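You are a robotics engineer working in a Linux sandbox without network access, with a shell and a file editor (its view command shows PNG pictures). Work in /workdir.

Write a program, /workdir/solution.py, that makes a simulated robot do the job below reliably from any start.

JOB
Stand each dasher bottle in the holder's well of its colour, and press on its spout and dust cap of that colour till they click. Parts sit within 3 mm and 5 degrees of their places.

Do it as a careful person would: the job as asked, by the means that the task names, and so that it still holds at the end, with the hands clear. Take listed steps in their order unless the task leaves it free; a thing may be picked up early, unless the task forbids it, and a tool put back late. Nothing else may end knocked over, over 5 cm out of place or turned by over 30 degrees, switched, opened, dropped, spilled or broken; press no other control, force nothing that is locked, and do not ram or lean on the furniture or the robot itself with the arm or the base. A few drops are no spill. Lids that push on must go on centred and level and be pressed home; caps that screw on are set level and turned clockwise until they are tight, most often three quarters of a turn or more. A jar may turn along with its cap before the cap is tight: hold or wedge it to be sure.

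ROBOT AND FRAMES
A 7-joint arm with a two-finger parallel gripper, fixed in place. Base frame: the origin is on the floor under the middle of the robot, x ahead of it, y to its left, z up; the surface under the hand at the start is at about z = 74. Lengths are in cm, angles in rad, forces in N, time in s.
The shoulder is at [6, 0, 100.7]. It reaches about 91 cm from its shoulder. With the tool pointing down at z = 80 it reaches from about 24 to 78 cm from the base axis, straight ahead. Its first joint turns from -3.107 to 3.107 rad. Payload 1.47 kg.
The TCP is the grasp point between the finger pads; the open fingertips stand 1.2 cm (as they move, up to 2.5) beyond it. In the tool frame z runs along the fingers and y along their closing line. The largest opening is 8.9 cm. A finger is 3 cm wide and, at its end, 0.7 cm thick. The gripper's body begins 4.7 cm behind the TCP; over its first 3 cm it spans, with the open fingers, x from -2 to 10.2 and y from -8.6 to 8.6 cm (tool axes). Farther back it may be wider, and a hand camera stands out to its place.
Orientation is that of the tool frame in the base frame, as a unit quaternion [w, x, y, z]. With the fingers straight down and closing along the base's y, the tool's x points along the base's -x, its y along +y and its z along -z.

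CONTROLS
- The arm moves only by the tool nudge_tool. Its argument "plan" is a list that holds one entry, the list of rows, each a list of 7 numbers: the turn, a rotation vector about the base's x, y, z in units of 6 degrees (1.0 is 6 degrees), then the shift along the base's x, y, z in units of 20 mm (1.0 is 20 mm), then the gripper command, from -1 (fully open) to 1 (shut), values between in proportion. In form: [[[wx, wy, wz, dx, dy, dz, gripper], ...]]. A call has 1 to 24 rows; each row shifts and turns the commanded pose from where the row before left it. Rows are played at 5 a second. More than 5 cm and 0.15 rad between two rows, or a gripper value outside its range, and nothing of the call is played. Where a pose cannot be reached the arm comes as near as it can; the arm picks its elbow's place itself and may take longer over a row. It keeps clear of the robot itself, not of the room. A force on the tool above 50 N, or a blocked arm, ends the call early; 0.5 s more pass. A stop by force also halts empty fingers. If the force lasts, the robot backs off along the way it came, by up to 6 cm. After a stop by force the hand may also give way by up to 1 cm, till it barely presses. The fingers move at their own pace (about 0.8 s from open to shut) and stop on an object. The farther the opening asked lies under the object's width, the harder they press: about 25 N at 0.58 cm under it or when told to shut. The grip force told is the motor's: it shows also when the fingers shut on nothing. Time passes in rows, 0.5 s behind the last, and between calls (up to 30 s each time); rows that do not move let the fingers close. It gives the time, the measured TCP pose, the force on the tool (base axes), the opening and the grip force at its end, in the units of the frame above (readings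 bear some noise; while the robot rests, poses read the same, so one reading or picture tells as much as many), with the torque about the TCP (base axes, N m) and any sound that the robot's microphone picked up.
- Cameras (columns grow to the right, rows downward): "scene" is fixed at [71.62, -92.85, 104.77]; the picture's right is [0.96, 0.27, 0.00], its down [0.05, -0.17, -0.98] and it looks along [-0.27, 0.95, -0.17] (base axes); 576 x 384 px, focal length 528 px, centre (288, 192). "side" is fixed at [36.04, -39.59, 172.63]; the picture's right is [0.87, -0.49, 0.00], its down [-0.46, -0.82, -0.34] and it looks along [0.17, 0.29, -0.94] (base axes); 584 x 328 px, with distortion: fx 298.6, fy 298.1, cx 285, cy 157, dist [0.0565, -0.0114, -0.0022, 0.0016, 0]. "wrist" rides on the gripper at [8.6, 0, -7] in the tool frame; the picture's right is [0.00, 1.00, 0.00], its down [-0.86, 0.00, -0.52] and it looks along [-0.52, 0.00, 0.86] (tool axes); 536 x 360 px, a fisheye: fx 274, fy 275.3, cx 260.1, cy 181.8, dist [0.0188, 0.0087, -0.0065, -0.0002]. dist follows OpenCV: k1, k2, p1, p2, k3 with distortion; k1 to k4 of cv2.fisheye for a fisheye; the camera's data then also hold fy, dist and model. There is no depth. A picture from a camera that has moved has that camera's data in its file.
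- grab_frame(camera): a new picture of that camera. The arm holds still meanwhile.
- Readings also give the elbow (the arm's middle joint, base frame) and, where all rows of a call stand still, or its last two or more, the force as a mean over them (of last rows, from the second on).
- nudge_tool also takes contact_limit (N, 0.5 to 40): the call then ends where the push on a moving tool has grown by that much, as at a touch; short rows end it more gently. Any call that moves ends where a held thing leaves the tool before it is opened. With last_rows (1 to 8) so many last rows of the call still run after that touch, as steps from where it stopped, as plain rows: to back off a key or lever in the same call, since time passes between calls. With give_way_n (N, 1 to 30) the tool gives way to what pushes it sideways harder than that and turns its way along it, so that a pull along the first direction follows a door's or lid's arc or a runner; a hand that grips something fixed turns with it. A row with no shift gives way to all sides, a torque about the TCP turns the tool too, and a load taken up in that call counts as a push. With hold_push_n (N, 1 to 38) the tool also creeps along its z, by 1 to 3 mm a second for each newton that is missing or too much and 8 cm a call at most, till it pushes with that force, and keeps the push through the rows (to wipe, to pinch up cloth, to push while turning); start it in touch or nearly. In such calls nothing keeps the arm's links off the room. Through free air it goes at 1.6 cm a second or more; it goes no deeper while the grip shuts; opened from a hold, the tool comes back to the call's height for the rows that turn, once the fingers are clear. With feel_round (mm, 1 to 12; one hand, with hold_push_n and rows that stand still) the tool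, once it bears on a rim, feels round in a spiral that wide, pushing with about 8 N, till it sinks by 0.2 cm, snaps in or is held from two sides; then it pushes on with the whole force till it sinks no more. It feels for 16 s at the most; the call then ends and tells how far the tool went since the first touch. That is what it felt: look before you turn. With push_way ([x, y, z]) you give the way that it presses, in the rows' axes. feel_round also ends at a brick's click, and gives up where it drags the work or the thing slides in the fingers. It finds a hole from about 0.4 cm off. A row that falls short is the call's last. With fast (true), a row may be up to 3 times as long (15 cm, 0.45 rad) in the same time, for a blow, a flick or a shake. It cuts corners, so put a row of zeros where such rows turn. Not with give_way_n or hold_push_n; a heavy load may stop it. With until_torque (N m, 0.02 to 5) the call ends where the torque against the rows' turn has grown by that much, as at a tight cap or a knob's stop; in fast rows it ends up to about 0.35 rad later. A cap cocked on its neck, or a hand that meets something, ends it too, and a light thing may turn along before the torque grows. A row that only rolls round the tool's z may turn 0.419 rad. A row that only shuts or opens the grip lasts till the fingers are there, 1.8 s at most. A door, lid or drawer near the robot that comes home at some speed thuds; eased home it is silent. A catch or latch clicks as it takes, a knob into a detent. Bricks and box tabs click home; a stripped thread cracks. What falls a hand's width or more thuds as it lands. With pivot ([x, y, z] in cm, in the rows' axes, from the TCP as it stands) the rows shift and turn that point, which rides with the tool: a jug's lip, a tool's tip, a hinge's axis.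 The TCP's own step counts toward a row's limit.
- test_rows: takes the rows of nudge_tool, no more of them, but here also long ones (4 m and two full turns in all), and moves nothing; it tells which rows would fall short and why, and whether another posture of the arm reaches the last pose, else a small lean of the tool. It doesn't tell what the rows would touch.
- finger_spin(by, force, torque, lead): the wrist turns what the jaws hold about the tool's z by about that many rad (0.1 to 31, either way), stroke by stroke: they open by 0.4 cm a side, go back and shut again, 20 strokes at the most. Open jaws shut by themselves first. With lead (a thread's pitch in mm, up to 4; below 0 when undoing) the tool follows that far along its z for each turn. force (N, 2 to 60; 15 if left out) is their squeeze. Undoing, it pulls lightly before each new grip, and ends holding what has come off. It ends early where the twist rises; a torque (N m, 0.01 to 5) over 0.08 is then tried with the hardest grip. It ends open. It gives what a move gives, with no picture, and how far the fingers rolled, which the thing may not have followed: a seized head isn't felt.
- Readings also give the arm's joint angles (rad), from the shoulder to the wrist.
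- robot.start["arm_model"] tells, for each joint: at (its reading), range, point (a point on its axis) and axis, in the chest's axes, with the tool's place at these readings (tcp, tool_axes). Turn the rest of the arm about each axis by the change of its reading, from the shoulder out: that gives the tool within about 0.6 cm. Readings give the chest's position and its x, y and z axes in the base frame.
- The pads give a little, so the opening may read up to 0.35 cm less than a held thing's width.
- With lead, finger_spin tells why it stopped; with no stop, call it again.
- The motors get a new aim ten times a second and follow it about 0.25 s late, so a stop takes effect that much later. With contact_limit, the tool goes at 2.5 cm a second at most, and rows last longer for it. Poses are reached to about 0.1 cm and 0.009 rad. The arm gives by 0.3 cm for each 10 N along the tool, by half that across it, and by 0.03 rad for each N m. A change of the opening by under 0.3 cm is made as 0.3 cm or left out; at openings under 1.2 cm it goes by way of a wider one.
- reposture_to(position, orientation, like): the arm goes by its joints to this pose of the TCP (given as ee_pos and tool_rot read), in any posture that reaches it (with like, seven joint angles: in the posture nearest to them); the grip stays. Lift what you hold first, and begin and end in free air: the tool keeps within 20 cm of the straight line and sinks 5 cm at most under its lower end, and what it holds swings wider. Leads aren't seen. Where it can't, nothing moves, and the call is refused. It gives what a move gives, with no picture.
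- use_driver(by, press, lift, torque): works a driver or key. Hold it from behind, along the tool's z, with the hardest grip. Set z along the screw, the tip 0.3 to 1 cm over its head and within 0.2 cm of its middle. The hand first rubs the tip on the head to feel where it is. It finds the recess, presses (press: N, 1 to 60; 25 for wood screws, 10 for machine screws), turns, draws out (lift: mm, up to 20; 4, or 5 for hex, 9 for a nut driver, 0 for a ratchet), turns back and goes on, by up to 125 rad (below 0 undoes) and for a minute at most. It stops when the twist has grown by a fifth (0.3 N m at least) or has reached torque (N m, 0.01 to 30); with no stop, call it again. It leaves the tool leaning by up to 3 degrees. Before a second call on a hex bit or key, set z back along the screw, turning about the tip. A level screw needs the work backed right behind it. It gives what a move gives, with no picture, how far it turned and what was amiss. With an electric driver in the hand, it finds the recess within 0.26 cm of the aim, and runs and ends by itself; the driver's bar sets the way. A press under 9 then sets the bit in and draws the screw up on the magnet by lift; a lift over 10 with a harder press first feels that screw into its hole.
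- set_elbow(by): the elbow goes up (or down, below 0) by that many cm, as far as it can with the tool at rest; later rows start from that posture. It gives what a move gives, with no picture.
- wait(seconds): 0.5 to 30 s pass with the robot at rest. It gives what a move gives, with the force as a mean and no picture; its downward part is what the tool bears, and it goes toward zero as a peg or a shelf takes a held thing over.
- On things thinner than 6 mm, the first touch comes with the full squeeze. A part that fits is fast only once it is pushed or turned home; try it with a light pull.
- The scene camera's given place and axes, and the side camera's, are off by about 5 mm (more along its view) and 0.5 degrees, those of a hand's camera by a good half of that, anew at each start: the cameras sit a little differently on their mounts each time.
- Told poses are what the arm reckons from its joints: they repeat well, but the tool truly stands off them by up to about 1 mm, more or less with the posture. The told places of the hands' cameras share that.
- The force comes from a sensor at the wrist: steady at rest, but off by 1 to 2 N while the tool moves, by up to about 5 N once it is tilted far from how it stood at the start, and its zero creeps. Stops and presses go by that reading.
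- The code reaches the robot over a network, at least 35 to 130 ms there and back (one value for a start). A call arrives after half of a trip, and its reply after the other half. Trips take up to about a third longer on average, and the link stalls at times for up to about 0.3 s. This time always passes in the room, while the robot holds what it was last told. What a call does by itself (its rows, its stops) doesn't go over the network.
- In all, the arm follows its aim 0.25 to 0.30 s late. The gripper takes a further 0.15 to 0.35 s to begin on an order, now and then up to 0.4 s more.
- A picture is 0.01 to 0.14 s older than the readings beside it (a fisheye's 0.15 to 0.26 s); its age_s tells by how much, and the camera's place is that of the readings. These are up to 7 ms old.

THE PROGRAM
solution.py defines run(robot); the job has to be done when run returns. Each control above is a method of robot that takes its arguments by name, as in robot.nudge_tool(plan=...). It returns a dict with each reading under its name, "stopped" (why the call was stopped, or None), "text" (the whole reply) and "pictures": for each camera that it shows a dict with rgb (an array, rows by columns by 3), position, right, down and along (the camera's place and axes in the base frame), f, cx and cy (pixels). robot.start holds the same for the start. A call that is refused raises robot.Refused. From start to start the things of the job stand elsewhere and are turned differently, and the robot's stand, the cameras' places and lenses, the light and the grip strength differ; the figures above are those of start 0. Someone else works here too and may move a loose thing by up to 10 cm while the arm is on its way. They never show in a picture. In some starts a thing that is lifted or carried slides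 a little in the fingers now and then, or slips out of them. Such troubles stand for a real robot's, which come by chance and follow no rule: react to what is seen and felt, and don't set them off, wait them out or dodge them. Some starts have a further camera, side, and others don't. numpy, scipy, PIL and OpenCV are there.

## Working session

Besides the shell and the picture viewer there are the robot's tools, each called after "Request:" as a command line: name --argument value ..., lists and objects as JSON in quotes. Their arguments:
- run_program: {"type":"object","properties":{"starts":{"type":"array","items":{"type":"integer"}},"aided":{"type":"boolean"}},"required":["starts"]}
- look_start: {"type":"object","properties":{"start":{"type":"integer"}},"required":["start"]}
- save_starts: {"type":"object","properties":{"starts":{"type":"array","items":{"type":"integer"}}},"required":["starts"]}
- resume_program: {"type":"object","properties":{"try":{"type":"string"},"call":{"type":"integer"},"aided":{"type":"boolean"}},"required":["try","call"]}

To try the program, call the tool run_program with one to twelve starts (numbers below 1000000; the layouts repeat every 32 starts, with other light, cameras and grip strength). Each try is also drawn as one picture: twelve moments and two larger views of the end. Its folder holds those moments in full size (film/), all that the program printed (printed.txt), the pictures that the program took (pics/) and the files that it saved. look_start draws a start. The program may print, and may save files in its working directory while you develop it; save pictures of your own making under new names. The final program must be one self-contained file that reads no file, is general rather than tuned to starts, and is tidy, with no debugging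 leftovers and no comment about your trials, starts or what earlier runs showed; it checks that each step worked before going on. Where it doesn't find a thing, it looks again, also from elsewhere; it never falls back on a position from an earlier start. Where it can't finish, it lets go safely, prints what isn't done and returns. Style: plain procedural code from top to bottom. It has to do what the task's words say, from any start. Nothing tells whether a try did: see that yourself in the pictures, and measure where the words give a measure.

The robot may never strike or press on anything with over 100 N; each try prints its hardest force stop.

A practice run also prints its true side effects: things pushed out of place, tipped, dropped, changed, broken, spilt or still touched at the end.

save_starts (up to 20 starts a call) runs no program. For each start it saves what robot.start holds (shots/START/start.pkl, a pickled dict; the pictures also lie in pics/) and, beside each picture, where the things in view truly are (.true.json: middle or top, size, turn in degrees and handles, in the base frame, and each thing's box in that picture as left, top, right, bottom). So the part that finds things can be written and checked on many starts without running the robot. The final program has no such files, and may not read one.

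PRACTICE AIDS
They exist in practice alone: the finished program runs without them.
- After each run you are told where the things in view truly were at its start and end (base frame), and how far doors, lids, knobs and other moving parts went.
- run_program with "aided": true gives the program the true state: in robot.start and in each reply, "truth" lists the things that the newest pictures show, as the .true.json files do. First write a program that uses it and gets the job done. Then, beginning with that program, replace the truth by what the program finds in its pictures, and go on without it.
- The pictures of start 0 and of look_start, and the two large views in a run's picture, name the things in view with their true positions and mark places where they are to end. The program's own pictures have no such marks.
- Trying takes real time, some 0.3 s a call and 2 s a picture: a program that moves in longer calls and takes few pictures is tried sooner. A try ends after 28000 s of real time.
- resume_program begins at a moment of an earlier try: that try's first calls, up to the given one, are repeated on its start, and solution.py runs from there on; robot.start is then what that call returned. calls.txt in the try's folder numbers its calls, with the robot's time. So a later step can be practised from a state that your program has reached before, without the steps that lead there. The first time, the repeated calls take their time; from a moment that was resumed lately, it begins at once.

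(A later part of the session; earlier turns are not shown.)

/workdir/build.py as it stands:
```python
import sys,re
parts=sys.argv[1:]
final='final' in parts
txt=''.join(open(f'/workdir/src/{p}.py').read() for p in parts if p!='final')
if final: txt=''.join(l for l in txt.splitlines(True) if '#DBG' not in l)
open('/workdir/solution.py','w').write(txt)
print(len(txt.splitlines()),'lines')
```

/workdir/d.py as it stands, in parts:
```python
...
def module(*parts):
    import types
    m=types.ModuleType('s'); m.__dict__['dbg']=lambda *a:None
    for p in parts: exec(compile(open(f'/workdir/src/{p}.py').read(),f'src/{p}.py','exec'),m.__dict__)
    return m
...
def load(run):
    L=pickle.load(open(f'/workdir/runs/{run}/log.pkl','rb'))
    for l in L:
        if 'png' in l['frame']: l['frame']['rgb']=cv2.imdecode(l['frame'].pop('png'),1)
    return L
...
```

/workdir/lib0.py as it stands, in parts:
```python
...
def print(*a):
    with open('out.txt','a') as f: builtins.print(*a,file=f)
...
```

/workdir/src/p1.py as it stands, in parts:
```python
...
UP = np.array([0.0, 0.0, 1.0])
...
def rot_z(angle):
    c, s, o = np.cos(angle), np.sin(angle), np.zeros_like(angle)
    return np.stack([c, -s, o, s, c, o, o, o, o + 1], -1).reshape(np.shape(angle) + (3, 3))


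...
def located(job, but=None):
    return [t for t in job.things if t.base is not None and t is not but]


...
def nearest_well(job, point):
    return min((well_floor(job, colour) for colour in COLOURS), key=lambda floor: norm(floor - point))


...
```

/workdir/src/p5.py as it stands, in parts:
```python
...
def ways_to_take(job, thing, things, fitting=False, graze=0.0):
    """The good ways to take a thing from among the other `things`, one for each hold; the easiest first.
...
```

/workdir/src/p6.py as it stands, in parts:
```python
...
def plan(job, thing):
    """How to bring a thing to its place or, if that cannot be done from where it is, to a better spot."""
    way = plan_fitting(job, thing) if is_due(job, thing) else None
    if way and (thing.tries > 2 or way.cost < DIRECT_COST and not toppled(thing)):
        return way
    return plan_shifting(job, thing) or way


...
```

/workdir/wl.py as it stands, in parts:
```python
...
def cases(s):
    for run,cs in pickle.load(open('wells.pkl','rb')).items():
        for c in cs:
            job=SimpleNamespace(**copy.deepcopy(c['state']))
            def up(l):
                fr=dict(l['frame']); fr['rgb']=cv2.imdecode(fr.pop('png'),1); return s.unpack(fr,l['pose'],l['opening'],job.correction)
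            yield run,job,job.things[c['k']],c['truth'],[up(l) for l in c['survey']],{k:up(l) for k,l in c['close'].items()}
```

```bash
cd /workdir; cat src/p5.py
```

```text
# ---------------------------------------------------------------- planning

def slanted_holds(kind):
    """Holds across a thing, from over its top or from its side."""
    for (slant, height, width), flip in product(GRIPS[kind], (1, -1)):
        s, c = np.sin(np.radians(slant)), np.cos(np.radians(slant))
        axis, side = np.array([flip * s, 0, -c]), np.array([-flip * c, 0, -s])
        short = 1.5 * abs(c) - GRIP_DEPTH[kind] if slant > 45 else 0
        yield SimpleNamespace(base=fingertip(width) * UP - height * axis - short * side, axis=axis, side=side,
                              label=f'slant {flip * slant}',  #DBG
                              width=width, slack=0, fits=slant <= 75 and width > 1, tight=False,
                              cost=(min(slant / 100, abs(slant - 60) / 30) if slant <= 75 else 0.3) + (width < 1))


def tight_holds(kind):
    """Holds on a lying thing that need little room or reach: leaning, askew, off the middle of the pads, or endwise."""
    leans, shifts = np.radians([0, 15, -15, 30, -30, 42, -42, 55, -55]), (0, 0.55, -0.55, 1.05, -1.05)
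    for (site, width, turn, cost), lean, across, flip in product(PINCHES[kind], leans, shifts, (0, 180)):
        axis, _, down = (rot_y(-lean) @ rot_z(np.radians(turn + flip))).T
        by_faces = turn == 90 and width < LENGTH[kind]
        depth = (GRIP_DEPTH[kind] - 1.5 * abs(np.sin(lean)) - across * np.sin(lean)) / np.cos(lean)
        inside = -0.85 if by_faces else depth
        base = np.array([across, 0, fingertip(width) - inside]) - site * axis
        points = thing_points(kind, base, axis) - fingertip(width) * UP
        spare = 2 * abs(points[(abs(points[:, 0]) < 1.7) & (points[:, 2] < 0.2), 1]).max(initial=width / 2) - width
        slack = spare if 0 < abs(turn) < 45 else 0
        off = width / 2 * abs(np.cos(np.radians(turn))) if turn > 45 else 0
        on_pads = inside > 0.3 + off * abs(np.sin(lean)) and abs(across) + off < 1.25 and spare - slack < 0.45
        if (abs(lean) < 0.6) if by_faces else on_pads:
            yield SimpleNamespace(base=base, axis=axis, side=-down, width=width + slack, slack=slack,
                                  label=f'site {site} turn {turn + flip} lean {np.degrees(lean):.0f} across {across}',  #DBG
                                  fits=False, tight=True, cost=cost + abs(across) / 2 + abs(lean) / 3)


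@lru_cache(maxsize=None)
def holds(kind):
    """Ways to hold a thing: its base, its axis and its side that faces the hand, all in the tool frame, the best first.

    Those that `fit` can bring it to its place. The others only serve to move it, the `tight` ones only if it lies.
    """
    return sorted([*slanted_holds(kind), *tight_holds(kind)], key=lambda hold: hold.cost)


def frame_of(axis, side):
    third = unit(np.cross(axis, side))
    return np.stack([axis, np.cross(third, axis), third], 1)


def pose_for(hold, base, axis, side):
    """The pose at which a thing held so has that base and axis, with the hand on that side and off the table."""
    rot = frame_of(axis, side) @ frame_of(hold.axis, hold.side).T
    tips = hand_points(hold.width)[0][:20] @ rot.T
    position = base - rot @ hold.base
    return position + max(0, TABLE + 0.2 - (position + tips)[:, 2].min()) * UP, rot


def sides_of(axis, count):
    return rot_z(np.arange(count) * 2 * np.pi / count)[:, :, 0] if abs(axis[2]) > 0.8 else [UP]


def room(job, pose, opening, things):
    """How much room the hand has at a pose beyond the gaps that it is to keep; below zero it does not fit."""
    points, keep = hand_points(opening)
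    points = pose[0] + points @ pose[1].T
    return (distance(job, points, things) - keep).min() if (points[:, 2] - keep).min() > TABLE else -1


def effort(job, pose, opening, things, graze=0.0):
    """The cost of coming down to a pose and working there, with gaps smaller by `graze`; infinite if it cannot be."""
    gap = room(job, pose, opening, things) + graze
    above = posture(raised(pose, max(10, TABLE + 18 - pose[0][2]))) if gap > 0 else None
    below = posture(pose) if above is not None else None
    if below is None or unlikeness(below, above) > 1 or arm_gap(job, np.stack([above, below]), things) < 1.2:
        return np.inf
    return max(strain(above), strain(below)) + 3 * ramp(gap, 1.0, 0) ** 2 + 10 * graze


def ways_to_take(job, thing, things, fitting=False, graze=0.0):
    """The good ways to take a thing from among the other `things`, one for each hold; the easiest first.

    If there is none even to move it, the fingers open less and may graze what is next to it.
    """
    ways = []
    for hold in holds(thing.kind):
        over_top = hold.axis[2] < -0.8
        if (fitting and not hold.fits) or (hold.tight and stands(thing)) or (over_top and thing.axis[2] < 0.8):
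            continue
        if not fitting and sum(way.cost < hold.cost + 0.8 for way in ways) >= 3:
            break
        options = []
        for side in sides_of(thing.axis, 12):
            pose = pose_for(hold, thing.base, thing.axis, side)
            failures = sum(1 + (h is hold) for h, s in thing.failed if min(h.axis @ hold.axis, s @ side) > 0.9)
            for spare in (0.55,) if graze else (1.8, 0.9):
                cost = effort(job, pose, hold.width + spare, things, graze) + hold.cost + 0.7 * (spare < 1) + failures
                options.append(SimpleNamespace(hold=hold, side=side, opening=hold.width + spare, cost=cost, spot=None))
                if cost < hold.cost + 0.7:
                    break
        ways.append(min(options, key=lambda way: way.cost))
    ways = sorted((way for way in ways if way.cost < np.inf), key=lambda way: way.cost)
    return ways if ways or fitting or graze > 0.3 else ways_to_take(job, thing, things, graze=graze + 0.17)


def neighbours(job, thing):
    """The things that the hand has to keep clear of while it fits this one."""
    return [t for t in located(job, but=thing) if not (t.home and t.colour == thing.colour)]


def ways_to_fit(job, thing, hold, joints):
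    """Costs and sides of the ways to stand a thing held so in its place, coming from a posture; the easiest first."""
    ways = []
    for side in sides_of(UP, 24):
        pose = pose_for(hold, seat(job, thing), UP, side)
        cost = effort(job, pose, hold.width + 1.4, neighbours(job, thing))
        if cost < np.inf:
            ways.append((cost + 0.15 * unlikeness(posture(pose), joints), side))
    return sorted(ways, key=lambda way: way[0])


def plan_fitting(job, thing):
    """A way to take a thing with which it can be brought to its place in one go."""
    best = None
    for way in ways_to_take(job, thing, located(job, but=thing), fitting=True):
        if best and way.cost > best.cost:
            break
        fits = ways_to_fit(job, thing, way.hold, posture(pose_for(way.hold, thing.base, thing.axis, way.side)))
        way.cost += fits[0][0] if fits else np.inf
        if way.cost < (best.cost if best else np.inf):
            best = way
    return best


def finished_bottles(job):
    """The room that the bottles take once they stand in their wells with spouts and caps on."""
    return [SimpleNamespace(kind=kind, base=well_floor(job, colour) + height * UP, axis=UP)
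            for colour in COLOURS for kind, height in (("bottle", 0), ("spout", 8.9), ("dust cap", 11.9))]


def plan_spot(job, thing, hold, here, upright):
    """A free spot on the table at which a thing held so can be set down, and from which it is easy to fit."""
    others = located(job, but=thing)
    later = [t for t in others if LENGTH[t.kind] <= LENGTH[thing.kind]] + finished_bottles(job)
    drawbacks = (abs(norm(job.spots - SHOULDER) - 58) / 8 - np.minimum(distance(job, job.spots + UP, others), 5)
                 + edge_risk(job, job.spots) / 4 + norm(job.spots - here) / 25)
    next_holds = [h for h in holds(thing.kind) if h.fits and (h.axis[2] < -0.8) == upright][:2]
    best = SimpleNamespace(cost=np.inf)
    for i in np.argsort(drawbacks)[:60]:
        drawback = (drawbacks[i] - drawbacks.min()) / 2
        if best.cost < drawback + 0.4:
            break
        for heading in np.arange(12) * np.pi / 6:
            base, axis = (job.spots[i], UP) if upright else lying(thing.kind, job.spots[i], heading)
            side = rot_z(heading)[:, 0] if upright else UP
            if distance(job, thing_points(thing.kind, base, axis), others).min() < 1:
                continue
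            cost = drawback + min(effort(job, pose_for(h, base, axis, side), h.width + 3, later) for h in next_holds)
            if cost < best.cost:
                cost += effort(job, pose_for(hold, base, axis, side), hold.width + 1.4, others)
            if cost < best.cost:
                best = SimpleNamespace(base=base, axis=axis, side=side, cost=cost)
    return best if best.cost < np.inf else None


def plan_shifting(job, thing):
    """A way to take a thing and a better spot to set it down at."""
    stances = [True] if thing.axis[2] > 0.8 else [True, False] if thing.kind == "bottle" else [False]
    for upright, way in product(stances, ways_to_take(job, thing, located(job, but=thing))[:4]):
        way.spot = plan_spot(job, thing, way.hold, thing.base, upright)
        if way.spot:
            return way
    return None
```

```bash
cd /workdir; cat src/p6.py; cat src/dev.py
```

```text
# ---------------------------------------------------------------- handling

def survey(job, pics=()):
    """Finds the loose things anew, from other places too as long as one is missing, and rights bottles that lean."""
    pics = list(pics)
    for shift in (0, 7, -7):
        if shift or not pics:
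            pics += look_round(job, shift)
        check_tops(job, pics)
        find_block(job, pics)
        find_things(job, pics)
        report(job, 'survey')  #DBG
        if len(located(job)) == len(job.things):
            break
    for top, spot in job.leaning:
        print(f"The {top.colour} bottle leans.")
        straighten(job, top, spot)
    job.just_surveyed = True


def seems_gone(job, thing, pic):
    """Whether a thing's place is in plain view and shows nothing of its colour."""
    low, high = SECTIONS[thing.kind][0][:2]
    pixels = project(pic, thing.base + np.linspace(low, high, 9)[1:-1, None] * thing.axis)[None]
    dbg('   gone?', thing.colour, thing.kind, sample(unhidden(job, pic, thing, middle(thing)), pixels).min(), sample(pic.maps[thing.colour], pixels).mean(), level=2)  #DBG
    in_view = sample(unhidden(job, pic, thing, middle(thing)), pixels).min() > 0.99
    return in_view and sample(pic.maps[thing.colour], pixels).mean() < 0.15


def inspect(job, thing):
    """Looks at a thing from close by and corrects its place. False if it or a thing near it is not where it was."""
    centre = middle(thing)
    offset = 13 * unit((SHOULDER - centre) * [1, 1, 0]) + 3 * UP if stands(thing) else 0
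    pic = look_from(job, np.append(centre[:2], TABLE + 31) + offset, centre)
    if pic is None:
        return True
    seen = refit(job, thing, pic, margin=0.06)
    if seen.match < LEAST_MATCH[thing.kind] + 0.1 and ground_under(job, centre) == TABLE:
        seen = max(seen, best_fit(job, thing, centre, [pic]), key=lambda f: f.match + 0.12 * (f is seen))
    compare('inspect', thing, seen)  #DBG
    if seen.match < LEAST_MATCH[thing.kind]:
        return False
    thing.base, thing.axis = seen.base, seen.axis
    return not any(seems_gone(job, t, pic) for t in located(job) if not t.home and norm(middle(t) - centre) < 22)


def last_look(job, thing):
    """Corrects a thing's place by a picture from just above it. False if it is not there or is turned another way.

    A part that shows poorly is looked for anew, but only once: it may be hidden or in shade.
    """
    pic = take_picture(job)
    seen = refit(job, thing, pic, margin=0.03)
    compare('hover', thing, seen)  #DBG
    if seen.match < 0.8 * LEAST_MATCH[thing.kind]:
        return bool(thing.kind == "bottle" or thing.failed) and not seems_gone(job, thing, pic)
    if seen.axis @ thing.axis < 0.9:
        thing.base, thing.axis = seen.base, seen.axis
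        return False
    trust = 0.5 + 0.5 * ramp(norm(middle(seen) - middle(thing)), 0.4, 0.8)
    thing.base = thing.base + trust * (seen.base - thing.base)
    thing.axis = unit(thing.axis + trust * (seen.axis - thing.axis))
    return True


def come_down(job, thing, way):
    """Brings the open fingers round a thing. Tells whether they got there."""
    set_opening(job, way.opening)
    pose = pose_for(way.hold, thing.base, thing.axis, way.side)
    hovers = travel(job, raised(pose, 10)) and move(job, raised(pose, 6), step=0.5, contact_limit=5)
    if hovers and (thing.home or last_look(job, thing)):
        pose = pose_for(way.hold, thing.base, thing.axis, way.side)
        move(job, raised(pose, 6), pose, step=0.5, contact_limit=5)
    return norm(job.pose[0] - pose[0]) < 0.45


def straighten(job, top, spot):
    """Grips a bottle whose top leans over to `spot` and sets it upright in its well."""
    upright, pivot = top.base, well_floor(job, top.colour) + 1.5 * UP
    top.axis = unit(spot - pivot)
    top.base = pivot + (upright[2] - pivot[2] + 0.3) * top.axis
    for way in ways_to_take(job, top, neighbours(job, top), fitting=True):
        pose = pose_for(way.hold, upright, UP, way.side)
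        if effort(job, pose, way.opening, neighbours(job, top)) < np.inf:
            dbg('STRAIGHTEN', top.colour, top.kind, top.axis, show_way(way), level=0)  #DBG
            if come_down(job, top, way):
                set_opening(job, 0)
                move(job, pose, step=0.3, contact_limit=12)
                set_opening(job, way.opening)
            move(job, raised(job.pose, 6), step=1)
            break
    top.base, top.axis = upright, UP


def take(job, thing, way):
    """Grips a thing and lifts it. Tells whether it is held."""
    if come_down(job, thing, way):
        set_opening(job, 0)
        if -0.45 - way.hold.slack < job.reading["opening"] - way.hold.width < 0.45:
            job.hold = SimpleNamespace(**vars(way.hold))
            job.hold.base = np.where([True, False, True], (thing.base - job.pose[0]) @ job.pose[1], way.hold.base)
            job.held, thing.base = thing, None
        else:
            set_opening(job, way.opening)
    move(job, raised(job.pose, 4), step=1)
    return job.held is thing


def let_go(job):
    """Opens the fingers and draws the hand up."""
    job.held = None
    set_opening(job, job.hold.width + 1.1)
    move(job, raised(job.pose, 6), step=1)


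def set_down(job, spot):
    """Lowers the held thing till the table bears it, and lets go. It stays held if it meets anything sooner."""
    pose = pose_for(job.hold, spot.base, spot.axis, spot.side)
    if travel(job, raised(pose, 4)):
        move(job, raised(pose, -0.8), step=0.25, contact_limit=3)
        if job.held and job.pose[0][2] < pose[0][2] + 2:
            job.held.base, job.held.axis = spot.base, spot.axis
            let_go(job)


def feel_for_seat(job, target, side):
    """Lowers the held thing at `target` and then at places round it, till it goes in."""
    kind, across = job.held.kind, np.cross(UP, side)
    for offset in [0 * side] + [sign * (a * side + b * across) for a, b in TAPS for sign in (1, -1)]:
        pose = pose_for(job.hold, target + offset, UP, side)
        move(job, raised(pose, job.aim[0][2] - pose[0][2]), raised(pose, -1.2), step=0.25, contact_limit=4)
        height = job.pose[0][2] - pose[0][2]
        if job.held: compare(f'tap {offset} height {height:.2f}', job.held, SimpleNamespace(base=job.pose[0] + job.pose[1] @ job.hold.base, axis=UP, match=0, shown=0))  #DBG
        if not job.held or not job.reading["stopped"] or height > RIM_HEIGHT[kind] + 1.5:
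            return False
        if height < ENTERED_HEIGHT[kind] or job.clicked:
            return True
        if not move(job, raised(job.pose, 0.9)):
            return False
    return False


def grip_again(job, thing, side, deeper):
    """Lets a part rest on its seat and grips it afresh, a little higher and by so much deeper."""
    job.held = None
    set_opening(job, job.hold.width + 1.4)
    base = np.append((job.pose[0] + job.pose[1] @ job.hold.base)[:2], seat(job, thing)[2] + 0.2)
    job.hold.base = job.hold.base + deeper * (side - 0.3 * UP) @ job.pose[1]
    move(job, pose_for(job.hold, base, UP, side), step=0.5, contact_limit=5)
    set_opening(job, 0)
    dbg('regrip', thing.colour, thing.kind, job.reading['opening'], level=int(abs(job.reading["opening"] - 1.72) < 0.15))  #DBG
    if -0.2 < job.reading["opening"] - job.hold.width < 0.45:
        job.held = thing


def press_home(job, thing, side):
    """Presses a part down, harder each time, till it clicks. A cap is gripped deeper first, as it is tapered."""
    deeper = 0.8 if thing.kind == "dust cap" else 0
    for force in (12, 20, 30, 35):
        if deeper or not job.held:
            grip_again(job, thing, side, deeper)
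            deeper = 0
        if not job.held:
            break
        move(job, raised(job.pose, -1.5), step=0.1, contact_limit=force)
        if job.clicked:
            break
    return job.clicked


def bring_home(job):
    """Puts the held thing in its place and lets go. It stays held if that does not work."""
    thing, target = job.held, seat(job, job.held)
    for _, side in ways_to_fit(job, thing, job.hold, np.array(job.reading["joint angles"])):
        if travel(job, pose_for(job.hold, target + (RIM_HEIGHT[thing.kind] + 2.5) * UP, UP, side)):
            job.clicked = False
            thing.home = feel_for_seat(job, target, side)
            if thing.kind != "bottle" and (thing.home or not job.held):
                thing.home = press_home(job, thing, side)
            if thing.home:
                centre = np.append(well_floor(job, thing.colour)[:2], target[2])
                off = (job.pose[0] + job.pose[1] @ job.hold.base - centre) * [1, 1, 0]
                thing.base, thing.axis = centre + min(norm(off), 0.2) * unit(off), UP
                let_go(job)
            elif job.held:
                move(job, raised(job.pose, RIM_HEIGHT[thing.kind] + 2.5), step=1)
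            return
        if not job.held:
            return


# ---------------------------------------------------------------- the job

def fills_well(job, thing, colour):
    return norm((middle(thing) - well_floor(job, colour))[:2]) < 4.5 and middle(thing)[2] < TABLE + 9 and \
        box_distance(job.fittings["holder"], np.append(middle(thing)[:2], TABLE + 1)) < 0


def is_due(job, thing):
    """Whether a thing's place is ready for it."""
    return seat(job, thing) is not None and not (
        thing.kind == "bottle" and any(fills_well(job, t, thing.colour) for t in located(job, but=thing) if not t.home))


def gets_shut_in(job, thing):
    """Whether a part is hard to get at once the bottles are finished, and easier now."""
    later = min((way.cost for way in ways_to_take(job, thing, finished_bottles(job))), default=np.inf)
    return later > 3 and any(way.cost < later - 0.7 for way in ways_to_take(job, thing, located(job, but=thing)))


def plan(job, thing):
    """How to bring a thing to its place or, if that cannot be done from where it is, to a better spot."""
    way = plan_fitting(job, thing) if is_due(job, thing) else None
    if way and (thing.tries > 2 or way.cost < DIRECT_COST and not toppled(thing)):
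        return way
    return plan_shifting(job, thing) or way


def next_thing(job):
    """The thing to handle next, or None.

    First come those that fill a well, have toppled or would be shut in; then kind by kind, the easiest first.
    """
    loose = [t for t in located(job) if not t.home and t.tries < 8]
    first = [t for t in loose
             if any(fills_well(job, t, c) for c in COLOURS) and not (t.kind == "bottle" and is_due(job, t))]
    for thing in first + [t for t in loose if toppled(t) or (t.kind != "bottle" and gets_shut_in(job, t))]:
        if plan(job, thing):
            return thing
    for kind in SECTIONS:
        due = [t for t in loose if t.kind == kind and is_due(job, t)]
        ways = [plan_fitting(job, t) for t in due]
        direct = [(way.cost, i) for i, way in enumerate(ways) if way and way.cost < DIRECT_COST]
        if direct:
            return due[min(direct)[1]]
        crowding = [t for t in loose if t.kind != kind and any(norm(middle(t) - middle(d)) < 7 for d in due)]
        for thing in due + crowding:
            if plan(job, thing):
                return thing
    return None


def handle(job, thing):
    """One attempt at a thing. Tells whether it went as planned, so that all things are where they are thought to be."""
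    thing.tries += 1
    trusted, job.just_surveyed = job.just_surveyed, False
    if not inspect(job, thing) and not trusted:
        print(f"The {name_of(thing)} or a thing next to it is not where it was.")
        return False
    for _ in range(2):
        way = plan(job, thing)
        dbg('PLAN', thing.colour, thing.kind, show_way(way), level=0)  #DBG
        if way is None:
            return True
        origin = SimpleNamespace(base=thing.base, axis=thing.axis, side=way.side)
        if take(job, thing, way) or thing.axis @ origin.axis > 0:
            break
    if not job.held:
        dbg('TAKE FAILED', level=0)  #DBG
        print(f"The {name_of(thing)} was not picked up.")
        thing.failed.append((way.hold, way.side))
        return False
    fitting = way.spot is None
    if fitting:
        bring_home(job)
    if fitting and job.held:
        dbg('FIT FAILED', level=0)  #DBG
        print(f"The {name_of(thing)} did not go into its place.")
        thing.failed.append((way.hold, way.side))
        if thing.kind == "spout":
            under(job, thing).home = False
        way.spot = plan_spot(job, thing, job.hold, origin.base, upright=origin.axis[2] > 0.8 or thing.kind == "bottle")
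    for spot in (way.spot, origin):
        if job.held and spot:
            set_down(job, spot)
    if job.held:
        move(job, raised(job.pose, TABLE - job.pose[0][2]), step=0.5, contact_limit=4)
    if job.grip == 1:
        let_go(job)
    return thing.home if fitting else thing.base is not None


def set_up(job):
    """Finds the holder, calibrates the camera on its rings and maps the work place. Tells whether that worked."""
    move(job, (np.append(job.pose[0][:2], TABLE + 40), job.pose[1]))
    if not find_holder(job):
        return False
    job.floor = TABLE + 12.5
    job.fittings["board"] = leaning_board(by_holder(job, 0, 23, 0), job.place[3])
    pics = look_round(job)
    close = [look_from(job, by_holder(job, along, -6, 31), by_holder(job, along / 2, 0, 3), turn)
             for along, turn in ((-8, 1.2), (8, -1.2))]
    job.place, job.correction = fit_rings(pics + [pic for pic in close if pic], job.place, job.correction)
    dbg('rings', job.place, job.correction[:3], np.degrees(job.correction[3:]))  #DBG
    job.fittings["holder"] = standing_box(job.place, HOLDER_HALF)
    find_board(job, pics)
    find_table(job, pics)
    survey(job, pics)
    return True


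def run(robot):
    things = [SimpleNamespace(kind=kind, colour=colour, base=None, axis=None, home=False, tries=0, failed=[])
              for kind in SECTIONS for colour in COLOURS]
    job = SimpleNamespace(robot=robot, things=things, fittings={}, held=None, clicked=False, grip=-1.0,
                          correction=np.zeros(6), floor=TABLE + 30, table=None, leaning=[], just_surveyed=False)
    job.robot = Spy(robot); DEV.job = job  #DBG
    note(job, robot.start)
    job.aim = job.pose
    if set_up(job):
        for _ in range(4):
            while thing := next_thing(job):
                if not handle(job, thing):
                    survey(job)
            survey(job)
            if not job.leaning and not next_thing(job):
                break
        move(job, raised(job.pose, 8))
    left = [name_of(t) for t in things if not t.home] + [f"{t.colour} bottle may lean" for t, _ in job.leaning]
    print("Not done: " + ", ".join(left) if left else "All bottles stand in their wells with spouts and dust caps on.")
    finish(job)  #DBG


import sys, pickle, time, builtins, copy
np.set_printoptions(precision=2, suppress=True, linewidth=200)
DEV = SimpleNamespace(log=[], truth={}, job=None, t0=time.time(), calls=0, surveys=0, events=[])
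def dbg(*a, level=1):
    a = [round(float(x), 2) if isinstance(x, (float, np.floating)) else x for x in a]
    t = DEV.job.reading.get('time') if DEV.job is not None and hasattr(DEV.job, 'reading') else 0
    with open('out.txt', 'a') as f: builtins.print(f'{level}[{DEV.calls}|{t:.0f}]', *a, file=f)
def tname(t): return f"{t.colour} {'dasher bottle' if t.kind=='bottle' else t.kind}"
def compare(tag, thing, f):
    T = DEV.truth.get(tname(thing)); c = f.base + f.axis * LENGTH[thing.kind] / 2
    if DEV.log and tag.split()[0] in ('inspect', 'hover', 'hold'): DEV.log[-1]['tag'] = (tag.split()[0], [t is thing for t in DEV.job.things].index(True))
    dbg(tag, thing.colour, thing.kind, 'match', f.match, 'at', c, 'tilt', round(np.degrees(np.arccos(np.clip(f.axis[2], -1, 1)))), *(('ERR', c - T['centre'], 'truetilt', T['tilt']) if T else ()))
def report(job, tag):
    DEV.surveys += 1
    out = []
    for t in job.things:
        if t.home: continue
        T = DEV.truth.get(tname(t))
        out.append(t.colour[0] + t.kind[0] + ':' + ('MISSING' if t.base is None else f"{t.match:.2f}" + (f"e{norm(t.base + t.axis * LENGTH[t.kind] / 2 - T['centre']):.1f}" if T else '')).replace('0.', '.'))
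    dbg(tag.upper(), *out, level=0)
def show_way(w):
    if w is None: return '---'
    return f"{getattr(w.hold, 'label', np.degrees(np.arctan2(w.hold.axis[0], -w.hold.axis[2])).round())} w={w.hold.width} open={w.opening:.1f} cost={w.cost:.1f}" + (f" SHIFT to {w.spot.base} cost {w.spot.cost:.1f}" if w.spot else '')
class Spy:
    def __init__(s, r): s.r = r; s.Refused = r.Refused; s.start = r.start; s.keep(r.start)
    def keep(s, out):
        for t in out.get('truth') or []:
            old = DEV.truth.get(t['name']); job = DEV.job
            if old and job and norm(np.array(old['centre']) - t['centre']) > 0.6 and not (job.held and tname(job.held) == t['name']):
                dbg('TRUTH MOVED', t['name'], old['centre'], '->', t['centre'], 'tilt', t.get('tilt'), level=0)
            DEV.truth[t['name']] = t
    def __getattr__(s, name):
        def call(**kw):
            DEV.calls += 1
            out = getattr(s.r, name)(**kw); s.keep(out); job = DEV.job
            if job and job.held and 'ee_pos' in out and 'truth' in out and tname(job.held) in [t['name'] for t in out['truth']]:
                R = Rotation.from_quat(np.roll(out['tool_rot'], -1)).as_matrix(); T = DEV.truth[tname(job.held)]
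                rel = (np.array(T['centre']) - out['ee_pos']) @ R - (job.hold.base + job.hold.axis * LENGTH[job.held.kind] / 2)
                dt = T['tilt'] - np.degrees(np.arccos(np.clip((R @ job.hold.axis)[2], -1, 1)))
                last = getattr(job.hold, 'rel', (0 * rel, 0))
                if norm(rel - last[0]) > 0.25 or abs(dt - last[1]) > 5: dbg('IN HAND', tname(job.held), 'offset(tool)', rel, 'dtilt', round(dt), 'z', out['ee_pos'][2], name, level=0); job.hold.rel = (rel, dt)
            if name == 'grab_frame':
                cam = kw['camera']; fr = dict(out['pictures'][cam]); fr['png'] = cv2.imencode('.png', fr.pop('rgb'))[1]
                state = copy.deepcopy({k: v for k, v in vars(job).items() if k not in ('robot', 'reading')})
                DEV.log.append(dict(frame=fr, pose=job.pose, opening=job.reading['opening'], truth=list(DEV.truth.values()), call=DEV.calls, cam=cam, state=state))
                dbg('PIC', len(DEV.log) - 1)
            elif name != 'wait' or out.get('heard'):
                odd = {k: str(out[k])[:60] for k in out if k not in ('text', 'truth', 'pictures', 'chest position', 'chest axes', 'elbow', 'joint angles', "joints allow a turn about the tool's z of", 'time', 'tool_rot', 'ft_torque', 'mean force', 'ee_pos', 'wrist_force', 'opening', 'finger_force') and out[k] is not None and not k.startswith('stopped in')}
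                if 'as much as was asked' in str(out.get('stopped')): odd['stopped'] = 'CONTACT'
                elif out.get('stopped'): odd['stopped'] = out['stopped']
                dbg('   .', name[:5], {k: v for k, v in kw.items() if k not in ('plan', 'position', 'orientation', 'like')} or '', out['ee_pos'], 'F', out['wrist_force'], 'w', out['opening'], out['finger_force'], odd or '', level=0 if odd.get('stopped', 'CONTACT') != 'CONTACT' or odd.get('heard', 'snap') != 'snap' else 2)
            return out
        return call
def finish(job):
    pickle.dump(DEV.log, open('log.pkl', 'wb'))
    dbg('END real', round(time.time() - DEV.t0), 'surveys', DEV.surveys, 'pics', len(DEV.log), 'tries', [t.tries for t in job.things], 'left', [tname(t) for t in job.things if not t.home], level=0)
```

```bash
cd /workdir; export OMP_NUM_THREADS=1; cat wl.py; ls runs | tail -30; python3 build.py p1 p2 p3 p4 p5 p6 dev; (time python3 sim.py 5) 2>&1 | tail -8 | cut -c1-250
```

```text
from d import *
import copy
def cases(s):
    for run,cs in pickle.load(open('wells.pkl','rb')).items():
        for c in cs:
            job=SimpleNamespace(**copy.deepcopy(c['state']))
            def up(l):
                fr=dict(l['frame']); fr['rgb']=cv2.imdecode(fr.pop('png'),1); return s.unpack(fr,l['pose'],l['opening'],job.correction)
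            yield run,job,job.things[c['k']],c['truth'],[up(l) for l in c['survey']],{k:up(l) for k,l in c['close'].items()}
023_start65
023_start66
023_start68
023_start71
023_start72
023_start73
023_start74
023_start75
023_start76
023_start79
023_start82
024_start102
024_start103
024_start105
024_start98
025_start20
025_start21
025_start22
025_start23
025_start24
025_start25
025_start26
025_start27
025_start28
025_start29
025_start30
025_start31
026_start24
026_start25
026_start29
1484 lines
 5 19 [] ['rs:slant 105|0.5', 'rd:site 1.8 turn 90 lean 42 across -1.05|1.9', 'bd:slant 105|0.3', 'pd:slant -105|0.3'] [92. 97.] 1269 54

real	0m54.371s
user	0m54.063s
sys	0m0.095s
```

```bash
cd /workdir; export OMP_NUM_THREADS=1; cat > w10.py <<'E'
from wl import *
s=module('p1','p2','p3','p4','p5','p6'); norm,unit,UP=s.norm,s.unit,s.UP; s.dbg=lambda *a,**k:None
def tipped(floor, heading, tilt):
    sn, c = np.sin(tilt), np.cos(tilt)
    reach = max(3.0 * sn + 1.3 * c, ((2.6 - 0.62 * sn) * sn + 0.27) / c)
    return floor + s.rot_z(heading) @ [2.35 - reach, 0, 0.62 * sn], s.rot_z(heading) @ [sn, 0, c]
for run,job,t,T,sv,cl in cases(s):
    if run not in sys.argv[1:]: continue
    floor=s.nearest_well(job,t.base)
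    for tilt in (35,41):
        for h in range(0,360,60):
            t.base,t.axis=tipped(floor,np.radians(h),np.radians(tilt))
            w=s.plan(job,t)
            if w is None:
                ways=s.ways_to_take(job,t,s.located(job,but=t))
                print(tilt,h,t.axis,len(ways),[ (w.hold.label,round(w.cost,1)) for w in ways[:8]])
E
python3 - <<'E'
import pickle
print(list(pickle.load(open('/workdir/wells.pkl','rb')).keys()) if False else '')
E
time python3 w10.py 025_start24 026_start24 2>&1 | cut -c1-400
```

```text
35 60 [0.29 0.5  0.82] 0 []
41 180 [-0.66  0.    0.75] 0 []
41 240 [-0.33 -0.57  0.75] 0 []
real	0m18.148s
user	0m17.537s
sys	0m0.390s
```

Request:
run_program --starts '[24,25,29,57,56,61,20,31]' --aided true

```text
start 24: the program ran to its end; ended at 888 s after 450 calls; force stops 0; side effects: none; picture: runs/028_start24/film.png
truly, at the start (base frame, cm): red dasher bottle middle [23.0, 35.4, 79.2], turned -164.0 degrees; yellow dasher bottle middle [33.1, 61.5, 79.2], turned 77.0 degrees; green dasher bottle middle [49.5, 64.5, 79.2], turned -71.0 degrees; blue dasher bottle middle [25.7, 61.2, 79.2], turned 17.0 degrees; purple dasher bottle middle [24.9, 69.4, 79.2], turned -21.0 degrees; red spout middle [34.4, 71.0, 75.3], turned 108.0 degrees; red dust cap middle [50.4, 34.8, 74.8], turned -119.0 degrees; yellow spout middle [58.0, 37.8, 75.3], turned -31.0 degrees; yellow dust cap middle [14.2, 64.8, 74.8], turned 43.0 degrees; green spout middle [15.2, 31.1, 75.3], turned -79.0 degrees; green dust cap middle [42.7, 63.5, 74.8], turned -4.0 degrees; blue spout middle [47.5, 51.4, 78.1], turned 125.0 degrees; blue dust cap middle [51.6, 41.8, 74.8], turned 148.0 degrees; purple spout middle [13.5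, 57.5, 75.3], turned -87.0 degrees; purple dust cap middle [15.6, 37.5, 74.8], turned 147.0 degrees; spout block middle [33.5, 42.7, 75.3], turned 0.0 degrees
truly, at the end (base frame, cm): red dasher bottle middle [19.9, 52.1, 80.2], turned -149.0 degrees; yellow dasher bottle middle [26.6, 51.9, 80.2], turned 77.0 degrees; green dasher bottle middle [33.4, 51.9, 80.2], turned -71.0 degrees; blue dasher bottle middle [40.4, 52.0, 80.2], turned 3.0 degrees; purple dasher bottle middle [47.2, 52.0, 80.2], turned -36.0 degrees; red spout middle [19.9, 52.1, 86.9], turned 165.0 degrees; red dust cap middle [19.9, 52.1, 88.6], turned 154.0 degrees; yellow spout middle [26.6, 51.9, 86.9], turned -114.0 degrees; yellow dust cap middle [26.6, 51.9, 88.6], turned -92.0 degrees; green spout middle [33.4, 51.9, 86.9], turned -112.0 degrees; green dust cap middle [33.4, 51.9, 88.6], turned -140.0 degrees; blue spout middle [40.4, 52.0, 86.9], turned 81.0 degrees; blue dust cap middle [40.4, 52.0, 88.6], turned -100.0 degrees; purple spout middle [47.2, 52.0, 86.9], turned -35.0 degrees; purple dust cap middle [47.2, 52.0, 88.6], turned -111.0 degrees; spout block middle [33.5, 42.7, 75.3], turned 0.0 degrees
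All bottles stand in their wells with spouts and dust caps on.

start 25: the program ran to its end; ended at 851 s after 435 calls; force stops 0; side effects: none; picture: runs/028_start25/film.png
truly, at the start (base frame, cm): red dasher bottle middle [78.2, 6.5, 79.2], turned -131.0 degrees; yellow dasher bottle middle [43.0, 5.8, 79.2], turned -171.0 degrees; green dasher bottle middle [72.9, -20.3, 79.2], turned -169.0 degrees; blue dasher bottle middle [65.8, 26.6, 79.2], turned -86.0 degrees; purple dasher bottle middle [60.0, 20.6, 79.2], turned 157.0 degrees; red spout middle [58.0, 7.6, 77.2], turned -134.0 degrees; red dust cap middle [49.7, -6.1, 74.8], turned -12.0 degrees; yellow spout middle [62.3, -18.5, 75.3], turned -164.0 degrees; yellow dust cap middle [57.2, -13.6, 74.8], turned 18.0 degrees; green spout middle [89.5, -2.5, 75.3], turned 47.0 degrees; green dust cap middle [54.1, -18.3, 74.8], turned -17.0 degrees; blue spout middle [82.6, -15.3, 75.3], turned 169.0 degrees; blue dust cap middle [71.1, -13.1, 74.8], turned -138.0 degrees; purple spout middle [39.1, 0.5, 75.3], turned -125.0 degrees; purple dust cap middle [46.8, -2.2, 74.8], turned -125.0 degrees
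truly, at the end (base frame, cm): red dasher bottle middle [54.5, 12.1, 80.2], turned -116.0 degrees; yellow dasher bottle middle [59.2, 7.3, 80.2], turned -171.0 degrees; green dasher bottle middle [64.0, 2.4, 80.2], turned -139.0 degrees; blue dasher bottle middle [68.7, -2.3, 80.2], turned -115.0 degrees; purple dasher bottle middle [73.6, -7.2, 80.2], turned 129.0 degrees; red spout middle [54.5, 12.1, 86.9], turned -60.0 degrees; red dust cap middle [54.5, 12.1, 88.6], turned 76.0 degrees; yellow spout middle [59.2, 7.3, 86.9], turned -128.0 degrees; yellow dust cap middle [59.2, 7.3, 88.6], turned 55.0 degrees; green spout middle [64.0, 2.4, 86.9], turned 170.0 degrees; green dust cap middle [64.0, 2.4, 88.6], turned 173.0 degrees; blue spout middle [68.7, -2.3, 86.9], turned -110.0 degrees; blue dust cap middle [68.7, -2.3, 88.6], turned -86.0 degrees; purple spout middle [73.6, -7.2, 86.9], turned -174.0 degrees; purple dust cap middle [73.6, -7.2, 88.6], turned -99.0 degrees; spout block middle [57.4, -4.1, 75.3], turned -45.0 degrees
The yellow spout or a thing next to it is not where it was.
All bottles stand in their wells with spouts and dust caps on.

start 29: the program ran to its end; ended at 862 s after 434 calls; force stops 0; side effects: none; picture: runs/028_start29/film.png
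truly, at the start (base frame, cm): red dasher bottle middle [79.7, 5.7, 79.2], turned 110.0 degrees; yellow dasher bottle middle [65.9, 21.5, 79.2], turned -38.0 degrees; green dasher bottle middle [70.6, 17.2, 79.2], turned -49.0 degrees; blue dasher bottle middle [65.5, 11.0, 79.2], turned 79.0 degrees; purple dasher bottle middle [75.5, 12.0, 79.2], turned -131.0 degrees; red spout middle [53.8, -17.3, 75.3], turned -82.0 degrees; red dust cap middle [63.6, -22.3, 74.8], turned 15.0 degrees; yellow spout middle [82.7, -4.0, 75.3], turned 5.0 degrees; yellow dust cap middle [41.5, 17.6, 74.8], turned 72.0 degrees; green spout middle [56.4, 10.4, 78.1], turned -19.0 degrees; green dust cap middle [66.5, -15.5, 74.8], turned 33.0 degrees; blue spout middle [40.1, 0.0, 75.3], turned -60.0 degrees; blue dust cap middle [47.9, -8.8, 74.8], turned -54.0 degrees; purple spout middle [39.6, 9.4, 75.3], turned 97.0 degrees; purple dust cap middle [71.2, -11.8, 74.8], turned 95.0 degrees; spout block middle [53.9, -0.6, 75.3], turned -45.0 degrees
truly, at the end (base frame, cm): red dasher bottle middle [50.7, 15.6, 80.2], turned 124.0 degrees; yellow dasher bottle middle [55.6, 10.9, 80.2], turned -52.0 degrees; green dasher bottle middle [60.6, 6.1, 80.2], turned -48.0 degrees; blue dasher bottle middle [65.3, 1.1, 80.2], turned 64.0 degrees; purple dasher bottle middle [70.1, -3.6, 80.2], turned -147.0 degrees; red spout middle [50.7, 15.6, 86.9], turned 68.0 degrees; red dust cap middle [50.7, 15.6, 88.6], turned 81.0 degrees; yellow spout middle [55.6, 10.9, 86.9], turned 50.0 degrees; yellow dust cap middle [55.6, 10.9, 88.6], turned 74.0 degrees; green spout middle [60.6, 6.1, 86.9], turned 11.0 degrees; green dust cap middle [60.6, 6.1, 88.6], turned -95.0 degrees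; blue spout middle [65.3, 1.1, 86.9], turned -148.0 degrees; blue dust cap middle [65.3, 1.1, 88.6], turned -168.0 degrees; purple spout middle [70.1, -3.6, 86.9], turned -114.0 degrees; purple dust cap middle [70.1, -3.6, 88.6], turned -83.0 degrees; spout block middle [53.9, -0.6, 75.3], turned -45.0 degrees
All bottles stand in their wells with spouts and dust caps on.

start 57: the program ran to its end; ended at 904 s after 468 calls; force stops 0; side effects: none; picture: runs/028_start57/film.png
truly, at the start (base frame, cm): red dasher bottle middle [78.2, 6.5, 79.2], turned -131.0 degrees; yellow dasher bottle middle [43.0, 5.8, 79.2], turned -171.0 degrees; green dasher bottle middle [72.9, -20.3, 79.2], turned -169.0 degrees; blue dasher bottle middle [65.8, 26.5, 79.2], turned -86.0 degrees; purple dasher bottle middle [60.0, 20.6, 79.2], turned 157.0 degrees; red spout middle [58.0, 7.6, 77.2], turned -134.0 degrees; red dust cap middle [49.7, -6.1, 74.8], turned -12.0 degrees; yellow spout middle [62.3, -18.6, 75.3], turned -164.0 degrees; yellow dust cap middle [57.2, -13.6, 74.8], turned 18.0 degrees; green spout middle [89.5, -2.5, 75.3], turned 47.0 degrees; green dust cap middle [54.1, -18.3, 74.8], turned -17.0 degrees; blue spout middle [82.5, -15.3, 75.3], turned 169.0 degrees; blue dust cap middle [71.1, -13.1, 74.8], turned -138.0 degrees; purple spout middle [39.1, 0.5, 75.3], turned -125.0 degrees; purple dust cap middle [46.8, -2.2, 74.8], turned -125.0 degrees; spout block middle [57.4, -4.1, 75.3], turned -45.0 degrees
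truly, at the end (base frame, cm): red dasher bottle middle [54.3, 12.0, 80.2], turned -114.0 degrees; yellow dasher bottle middle [59.2, 7.2, 80.2], turned -170.0 degrees; green dasher bottle middle [64.0, 2.6, 80.2], turned -139.0 degrees; blue dasher bottle middle [68.9, -2.3, 80.2], turned -115.0 degrees; purple dasher bottle middle [73.6, -7.1, 80.2], turned 126.0 degrees; red spout middle [54.3, 12.0, 86.9], turned -95.0 degrees; red dust cap middle [54.3, 12.0, 88.6], turned 90.0 degrees; yellow spout middle [59.2, 7.2, 86.9], turned -130.0 degrees; yellow dust cap middle [59.2, 7.2, 88.6], turned -84.0 degrees; green spout middle [64.0, 2.6, 86.9], turned 170.0 degrees; green dust cap middle [64.0, 2.6, 88.6], turned 171.0 degrees; blue spout middle [68.9, -2.3, 86.9], turned -109.0 degrees; blue dust cap middle [68.9, -2.3, 88.6], turned -157.0 degrees; purple spout middle [73.6, -7.1, 86.9], turned -169.0 degrees; purple dust cap middle [73.6, -7.1, 88.6], turned -87.0 degrees; spout block middle [57.4, -4.1, 75.3], turned -45.0 degrees
The yellow spout or a thing next to it is not where it was.
The green dust cap or a thing next to it is not where it was.
The yellow dust cap or a thing next to it is not where it was.
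All bottles stand in their wells with spouts and dust caps on.

start 56: the program ran to its end; ended at 895 s after 477 calls; force stops 0; side effects: none; picture: runs/028_start56/film.png
truly, at the start (base frame, cm): red dasher bottle middle [23.0, 35.4, 79.2], turned -164.0 degrees; yellow dasher bottle middle [33.1, 61.5, 79.2], turned 77.0 degrees; green dasher bottle middle [49.5, 64.5, 79.2], turned -71.0 degrees; blue dasher bottle middle [25.7, 61.2, 79.2], turned 17.0 degrees; purple dasher bottle middle [24.9, 69.4, 79.2], turned -21.0 degrees; red spout middle [34.4, 71.0, 75.3], turned 108.0 degrees; red dust cap middle [50.4, 34.8, 74.8], turned -119.0 degrees; yellow spout middle [58.0, 37.8, 75.3], turned -31.0 degrees; yellow dust cap middle [14.2, 64.8, 74.8], turned 43.0 degrees; green spout middle [15.2, 31.1, 75.3], turned -79.0 degrees; green dust cap middle [42.7, 63.5, 74.8], turned -4.0 degrees; blue spout middle [47.5, 51.4, 78.1], turned 125.0 degrees; blue dust cap middle [51.6, 41.8, 74.8], turned 148.0 degrees; purple spout middle [13.5, 57.5, 75.3], turned -87.0 degrees; purple dust cap middle [15.6, 37.5, 74.8], turned 147.0 degrees; spout block middle [33.5, 42.7, 75.3], turned 0.0 degrees
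truly, at the end (base frame, cm): red dasher bottle middle [20.0, 52.1, 80.2], turned -149.0 degrees; yellow dasher bottle middle [26.6, 51.9, 80.2], turned 77.0 degrees; green dasher bottle middle [33.4, 52.0, 80.2], turned -71.0 degrees; blue dasher bottle middle [40.3, 51.9, 80.2], turned 3.0 degrees; purple dasher bottle middle [47.2, 51.9, 80.2], turned -36.0 degrees; red spout middle [20.0, 52.1, 86.9], turned 170.0 degrees; red dust cap middle [20.0, 52.1, 88.6], turned 149.0 degrees; yellow spout middle [26.6, 51.9, 86.9], turned -152.0 degrees; yellow dust cap middle [26.6, 51.9, 88.6], turned -97.0 degrees; green spout middle [33.4, 52.0, 86.9], turned -112.0 degrees; green dust cap middle [33.4, 52.0, 88.6], turned -90.0 degrees; blue spout middle [40.3, 51.9, 86.9], turned 81.0 degrees; blue dust cap middle [40.3, 51.9, 88.6], turned -101.0 degrees; purple spout middle [47.2, 51.9, 86.9], turned 0.0 degrees; purple dust cap middle [47.2, 51.9, 88.6], turned -115.0 degrees; spout block middle [33.5, 42.7, 75.3], turned 0.0 degrees
The yellow spout was not picked up.
All bottles stand in their wells with spouts and dust caps on.

start 61: the program ran to its end; ended at 919 s after 490 calls; force stops 0; side effects: none; picture: runs/028_start61/film.png
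truly, at the start (base frame, cm): red dasher bottle middle [79.7, 5.7, 79.2], turned 110.0 degrees; yellow dasher bottle middle [65.9, 21.5, 79.2], turned -38.0 degrees; green dasher bottle middle [70.6, 17.2, 79.2], turned -49.0 degrees; blue dasher bottle middle [65.5, 11.0, 79.2], turned 79.0 degrees; purple dasher bottle middle [75.5, 12.0, 79.2], turned -131.0 degrees; red spout middle [53.8, -17.3, 75.3], turned -82.0 degrees; red dust cap middle [63.6, -22.3, 74.8], turned 15.0 degrees; yellow spout middle [82.7, -4.0, 75.3], turned 5.0 degrees; yellow dust cap middle [41.5, 17.6, 74.8], turned 72.0 degrees; green spout middle [56.4, 10.4, 78.1], turned -19.0 degrees; green dust cap middle [66.5, -15.5, 74.8], turned 33.0 degrees; blue spout middle [40.1, 0.0, 75.3], turned -60.0 degrees; blue dust cap middle [47.9, -8.8, 74.8], turned -54.0 degrees; purple spout middle [39.6, 9.4, 75.3], turned 97.0 degrees; purple dust cap middle [71.2, -11.8, 74.8], turned 95.0 degrees; spout block middle [53.9, -0.6, 75.3], turned -45.0 degrees
truly, at the end (base frame, cm): red dasher bottle middle [50.9, 15.7, 80.2], turned 125.0 degrees; yellow dasher bottle middle [55.5, 10.8, 80.2], turned -51.0 degrees; green dasher bottle middle [60.5, 6.0, 80.2], turned -48.0 degrees; blue dasher bottle middle [65.2, 1.3, 80.2], turned 63.0 degrees; purple dasher bottle middle [70.1, -3.6, 80.2], turned -147.0 degrees; red spout middle [50.9, 15.7, 86.9], turned -110.0 degrees; red dust cap middle [50.9, 15.7, 88.6], turned 79.0 degrees; yellow spout middle [55.5, 10.8, 86.9], turned -143.0 degrees; yellow dust cap middle [55.5, 10.8, 88.6], turned 79.0 degrees; green spout middle [60.5, 6.0, 86.9], turned 13.0 degrees; green dust cap middle [60.5, 6.0, 88.6], turned -94.0 degrees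; blue spout middle [65.2, 1.3, 86.9], turned -179.0 degrees; blue dust cap middle [65.2, 1.3, 88.6], turned 177.0 degrees; purple spout middle [70.1, -3.6, 86.9], turned -113.0 degrees; purple dust cap middle [70.1, -3.6, 88.6], turned -81.0 degrees; spout block middle [53.9, -0.6, 75.3], turned -45.0 degrees
The red spout was not picked up.
The blue spout was not picked up.
All bottles stand in their wells with spouts and dust caps on.

start 20: the program ran to its end; ended at 860 s after 449 calls; force stops 0; side effects: none; picture: runs/028_start20/film.png
truly, at the start (base frame, cm): red dasher bottle middle [58.3, 26.3, 79.2], turned 31.0 degrees; yellow dasher bottle middle [51.0, 29.9, 79.2], turned 104.0 degrees; green dasher bottle middle [63.8, 20.4, 79.2], turned 81.0 degrees; blue dasher bottle middle [45.8, -9.0, 79.2], turned 155.0 degrees; purple dasher bottle middle [73.2, -4.0, 79.2], turned -36.0 degrees; red spout middle [63.4, -3.7, 78.1], turned 178.0 degrees; red dust cap middle [37.0, 0.5, 74.8], turned -60.0 degrees; yellow spout middle [53.1, 14.4, 75.3], turned -154.0 degrees; yellow dust cap middle [63.1, 10.9, 74.8], turned 72.0 degrees; green spout middle [36.2, 11.9, 75.3], turned 137.0 degrees; green dust cap middle [71.9, 12.2, 74.8], turned -44.0 degrees; blue spout middle [67.7, -16.1, 75.3], turned 162.0 degrees; blue dust cap middle [40.8, -4.4, 74.8], turned -10.0 degrees; purple spout middle [31.3, 5.9, 75.3], turned -133.0 degrees; purple dust cap middle [34.4, 15.4, 74.8], turned 152.0 degrees; spout block middle [46.8, -0.6, 75.3], turned -45.0 degrees
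truly, at the end (base frame, cm): red dasher bottle middle [43.9, 15.7, 80.2], turned 31.0 degrees; yellow dasher bottle middle [48.5, 10.9, 80.2], turned 89.0 degrees; green dasher bottle middle [53.4, 5.9, 80.2], turned 66.0 degrees; blue dasher bottle middle [58.2, 1.1, 80.2], turned 164.0 degrees; purple dasher bottle middle [63.1, -3.7, 80.2], turned -36.0 degrees; red spout middle [43.9, 15.7, 86.9], turned -168.0 degrees; red dust cap middle [43.9, 15.7, 88.6], turned 86.0 degrees; yellow spout middle [48.5, 10.9, 86.9], turned 37.0 degrees; yellow dust cap middle [48.5, 10.9, 88.6], turned 80.0 degrees; green spout middle [53.4, 5.9, 86.9], turned 68.0 degrees; green dust cap middle [53.4, 5.9, 88.6], turned 37.0 degrees; blue spout middle [58.2, 1.1, 86.9], turned -135.0 degrees; blue dust cap middle [58.2, 1.1, 88.6], turned 56.0 degrees; purple spout middle [63.1, -3.7, 86.9], turned -156.0 degrees; purple dust cap middle [63.1, -3.7, 88.6], turned 101.0 degrees; spout block middle [46.8, -0.6, 75.3], turned -45.0 degrees
All bottles stand in their wells with spouts and dust caps on.

start 31: the program ran to its end; ended at 896 s after 452 calls; force stops 0; side effects: none; picture: runs/028_start31/film.png
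truly, at the start (base frame, cm): red dasher bottle middle [75.6, 35.3, 79.2], turned 60.0 degrees; yellow dasher bottle middle [26.3, 48.9, 79.2], turned 61.0 degrees; green dasher bottle middle [59.7, 40.7, 79.2], turned 23.0 degrees; blue dasher bottle middle [54.3, 50.2, 79.2], turned -23.0 degrees; purple dasher bottle middle [46.3, 62.0, 79.2], turned 129.0 degrees; red spout middle [53.3, 16.8, 75.3], turned -138.0 degrees; red dust cap middle [57.1, 26.2, 74.8], turned -58.0 degrees; yellow spout middle [25.4, 30.7, 75.3], turned -121.0 degrees; yellow dust cap middle [34.5, 28.3, 74.8], turned -129.0 degrees; green spout middle [20.6, 37.9, 75.3], turned 104.0 degrees; green dust cap middle [64.7, 25.8, 74.8], turned 118.0 degrees; blue spout middle [48.9, 15.3, 75.3], turned 170.0 degrees; blue dust cap middle [28.6, 36.3, 74.8], turned 46.0 degrees; purple spout middle [55.6, 32.4, 78.1], turned -24.0 degrees; purple dust cap middle [53.7, 64.4, 74.8], turned -126.0 degrees; spout block middle [39.7, 34.8, 75.3], turned -45.0 degrees
truly, at the end (base frame, cm): red dasher bottle middle [36.8, 50.9, 80.2], turned 91.0 degrees; yellow dasher bottle middle [41.5, 46.1, 80.2], turned 46.0 degrees; green dasher bottle middle [46.3, 41.5, 80.2], turned 38.0 degrees; blue dasher bottle middle [51.2, 36.5, 80.2], turned -38.0 degrees; purple dasher bottle middle [55.9, 31.8, 80.2], turned 100.0 degrees; red spout middle [36.8, 50.9, 86.9], turned -57.0 degrees; red dust cap middle [36.8, 50.9, 88.6], turned -144.0 degrees; yellow spout middle [41.5, 46.1, 86.9], turned -127.0 degrees; yellow dust cap middle [41.5, 46.1, 88.6], turned -99.0 degrees; green spout middle [46.3, 41.5, 86.9], turned -128.0 degrees; green dust cap middle [46.3, 41.5, 88.6], turned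 -142.0 degrees; blue spout middle [51.2, 36.5, 86.9], turned -158.0 degrees; blue dust cap middle [51.2, 36.5, 88.6], turned -123.0 degrees; purple spout middle [55.9, 31.8, 86.9], turned -9.0 degrees; purple dust cap middle [55.9, 31.8, 88.6], turned -82.0 degrees; spout block middle [39.7, 34.8, 75.3], turned -45.0 degrees
All bottles stand in their wells with spouts and dust caps on.
```

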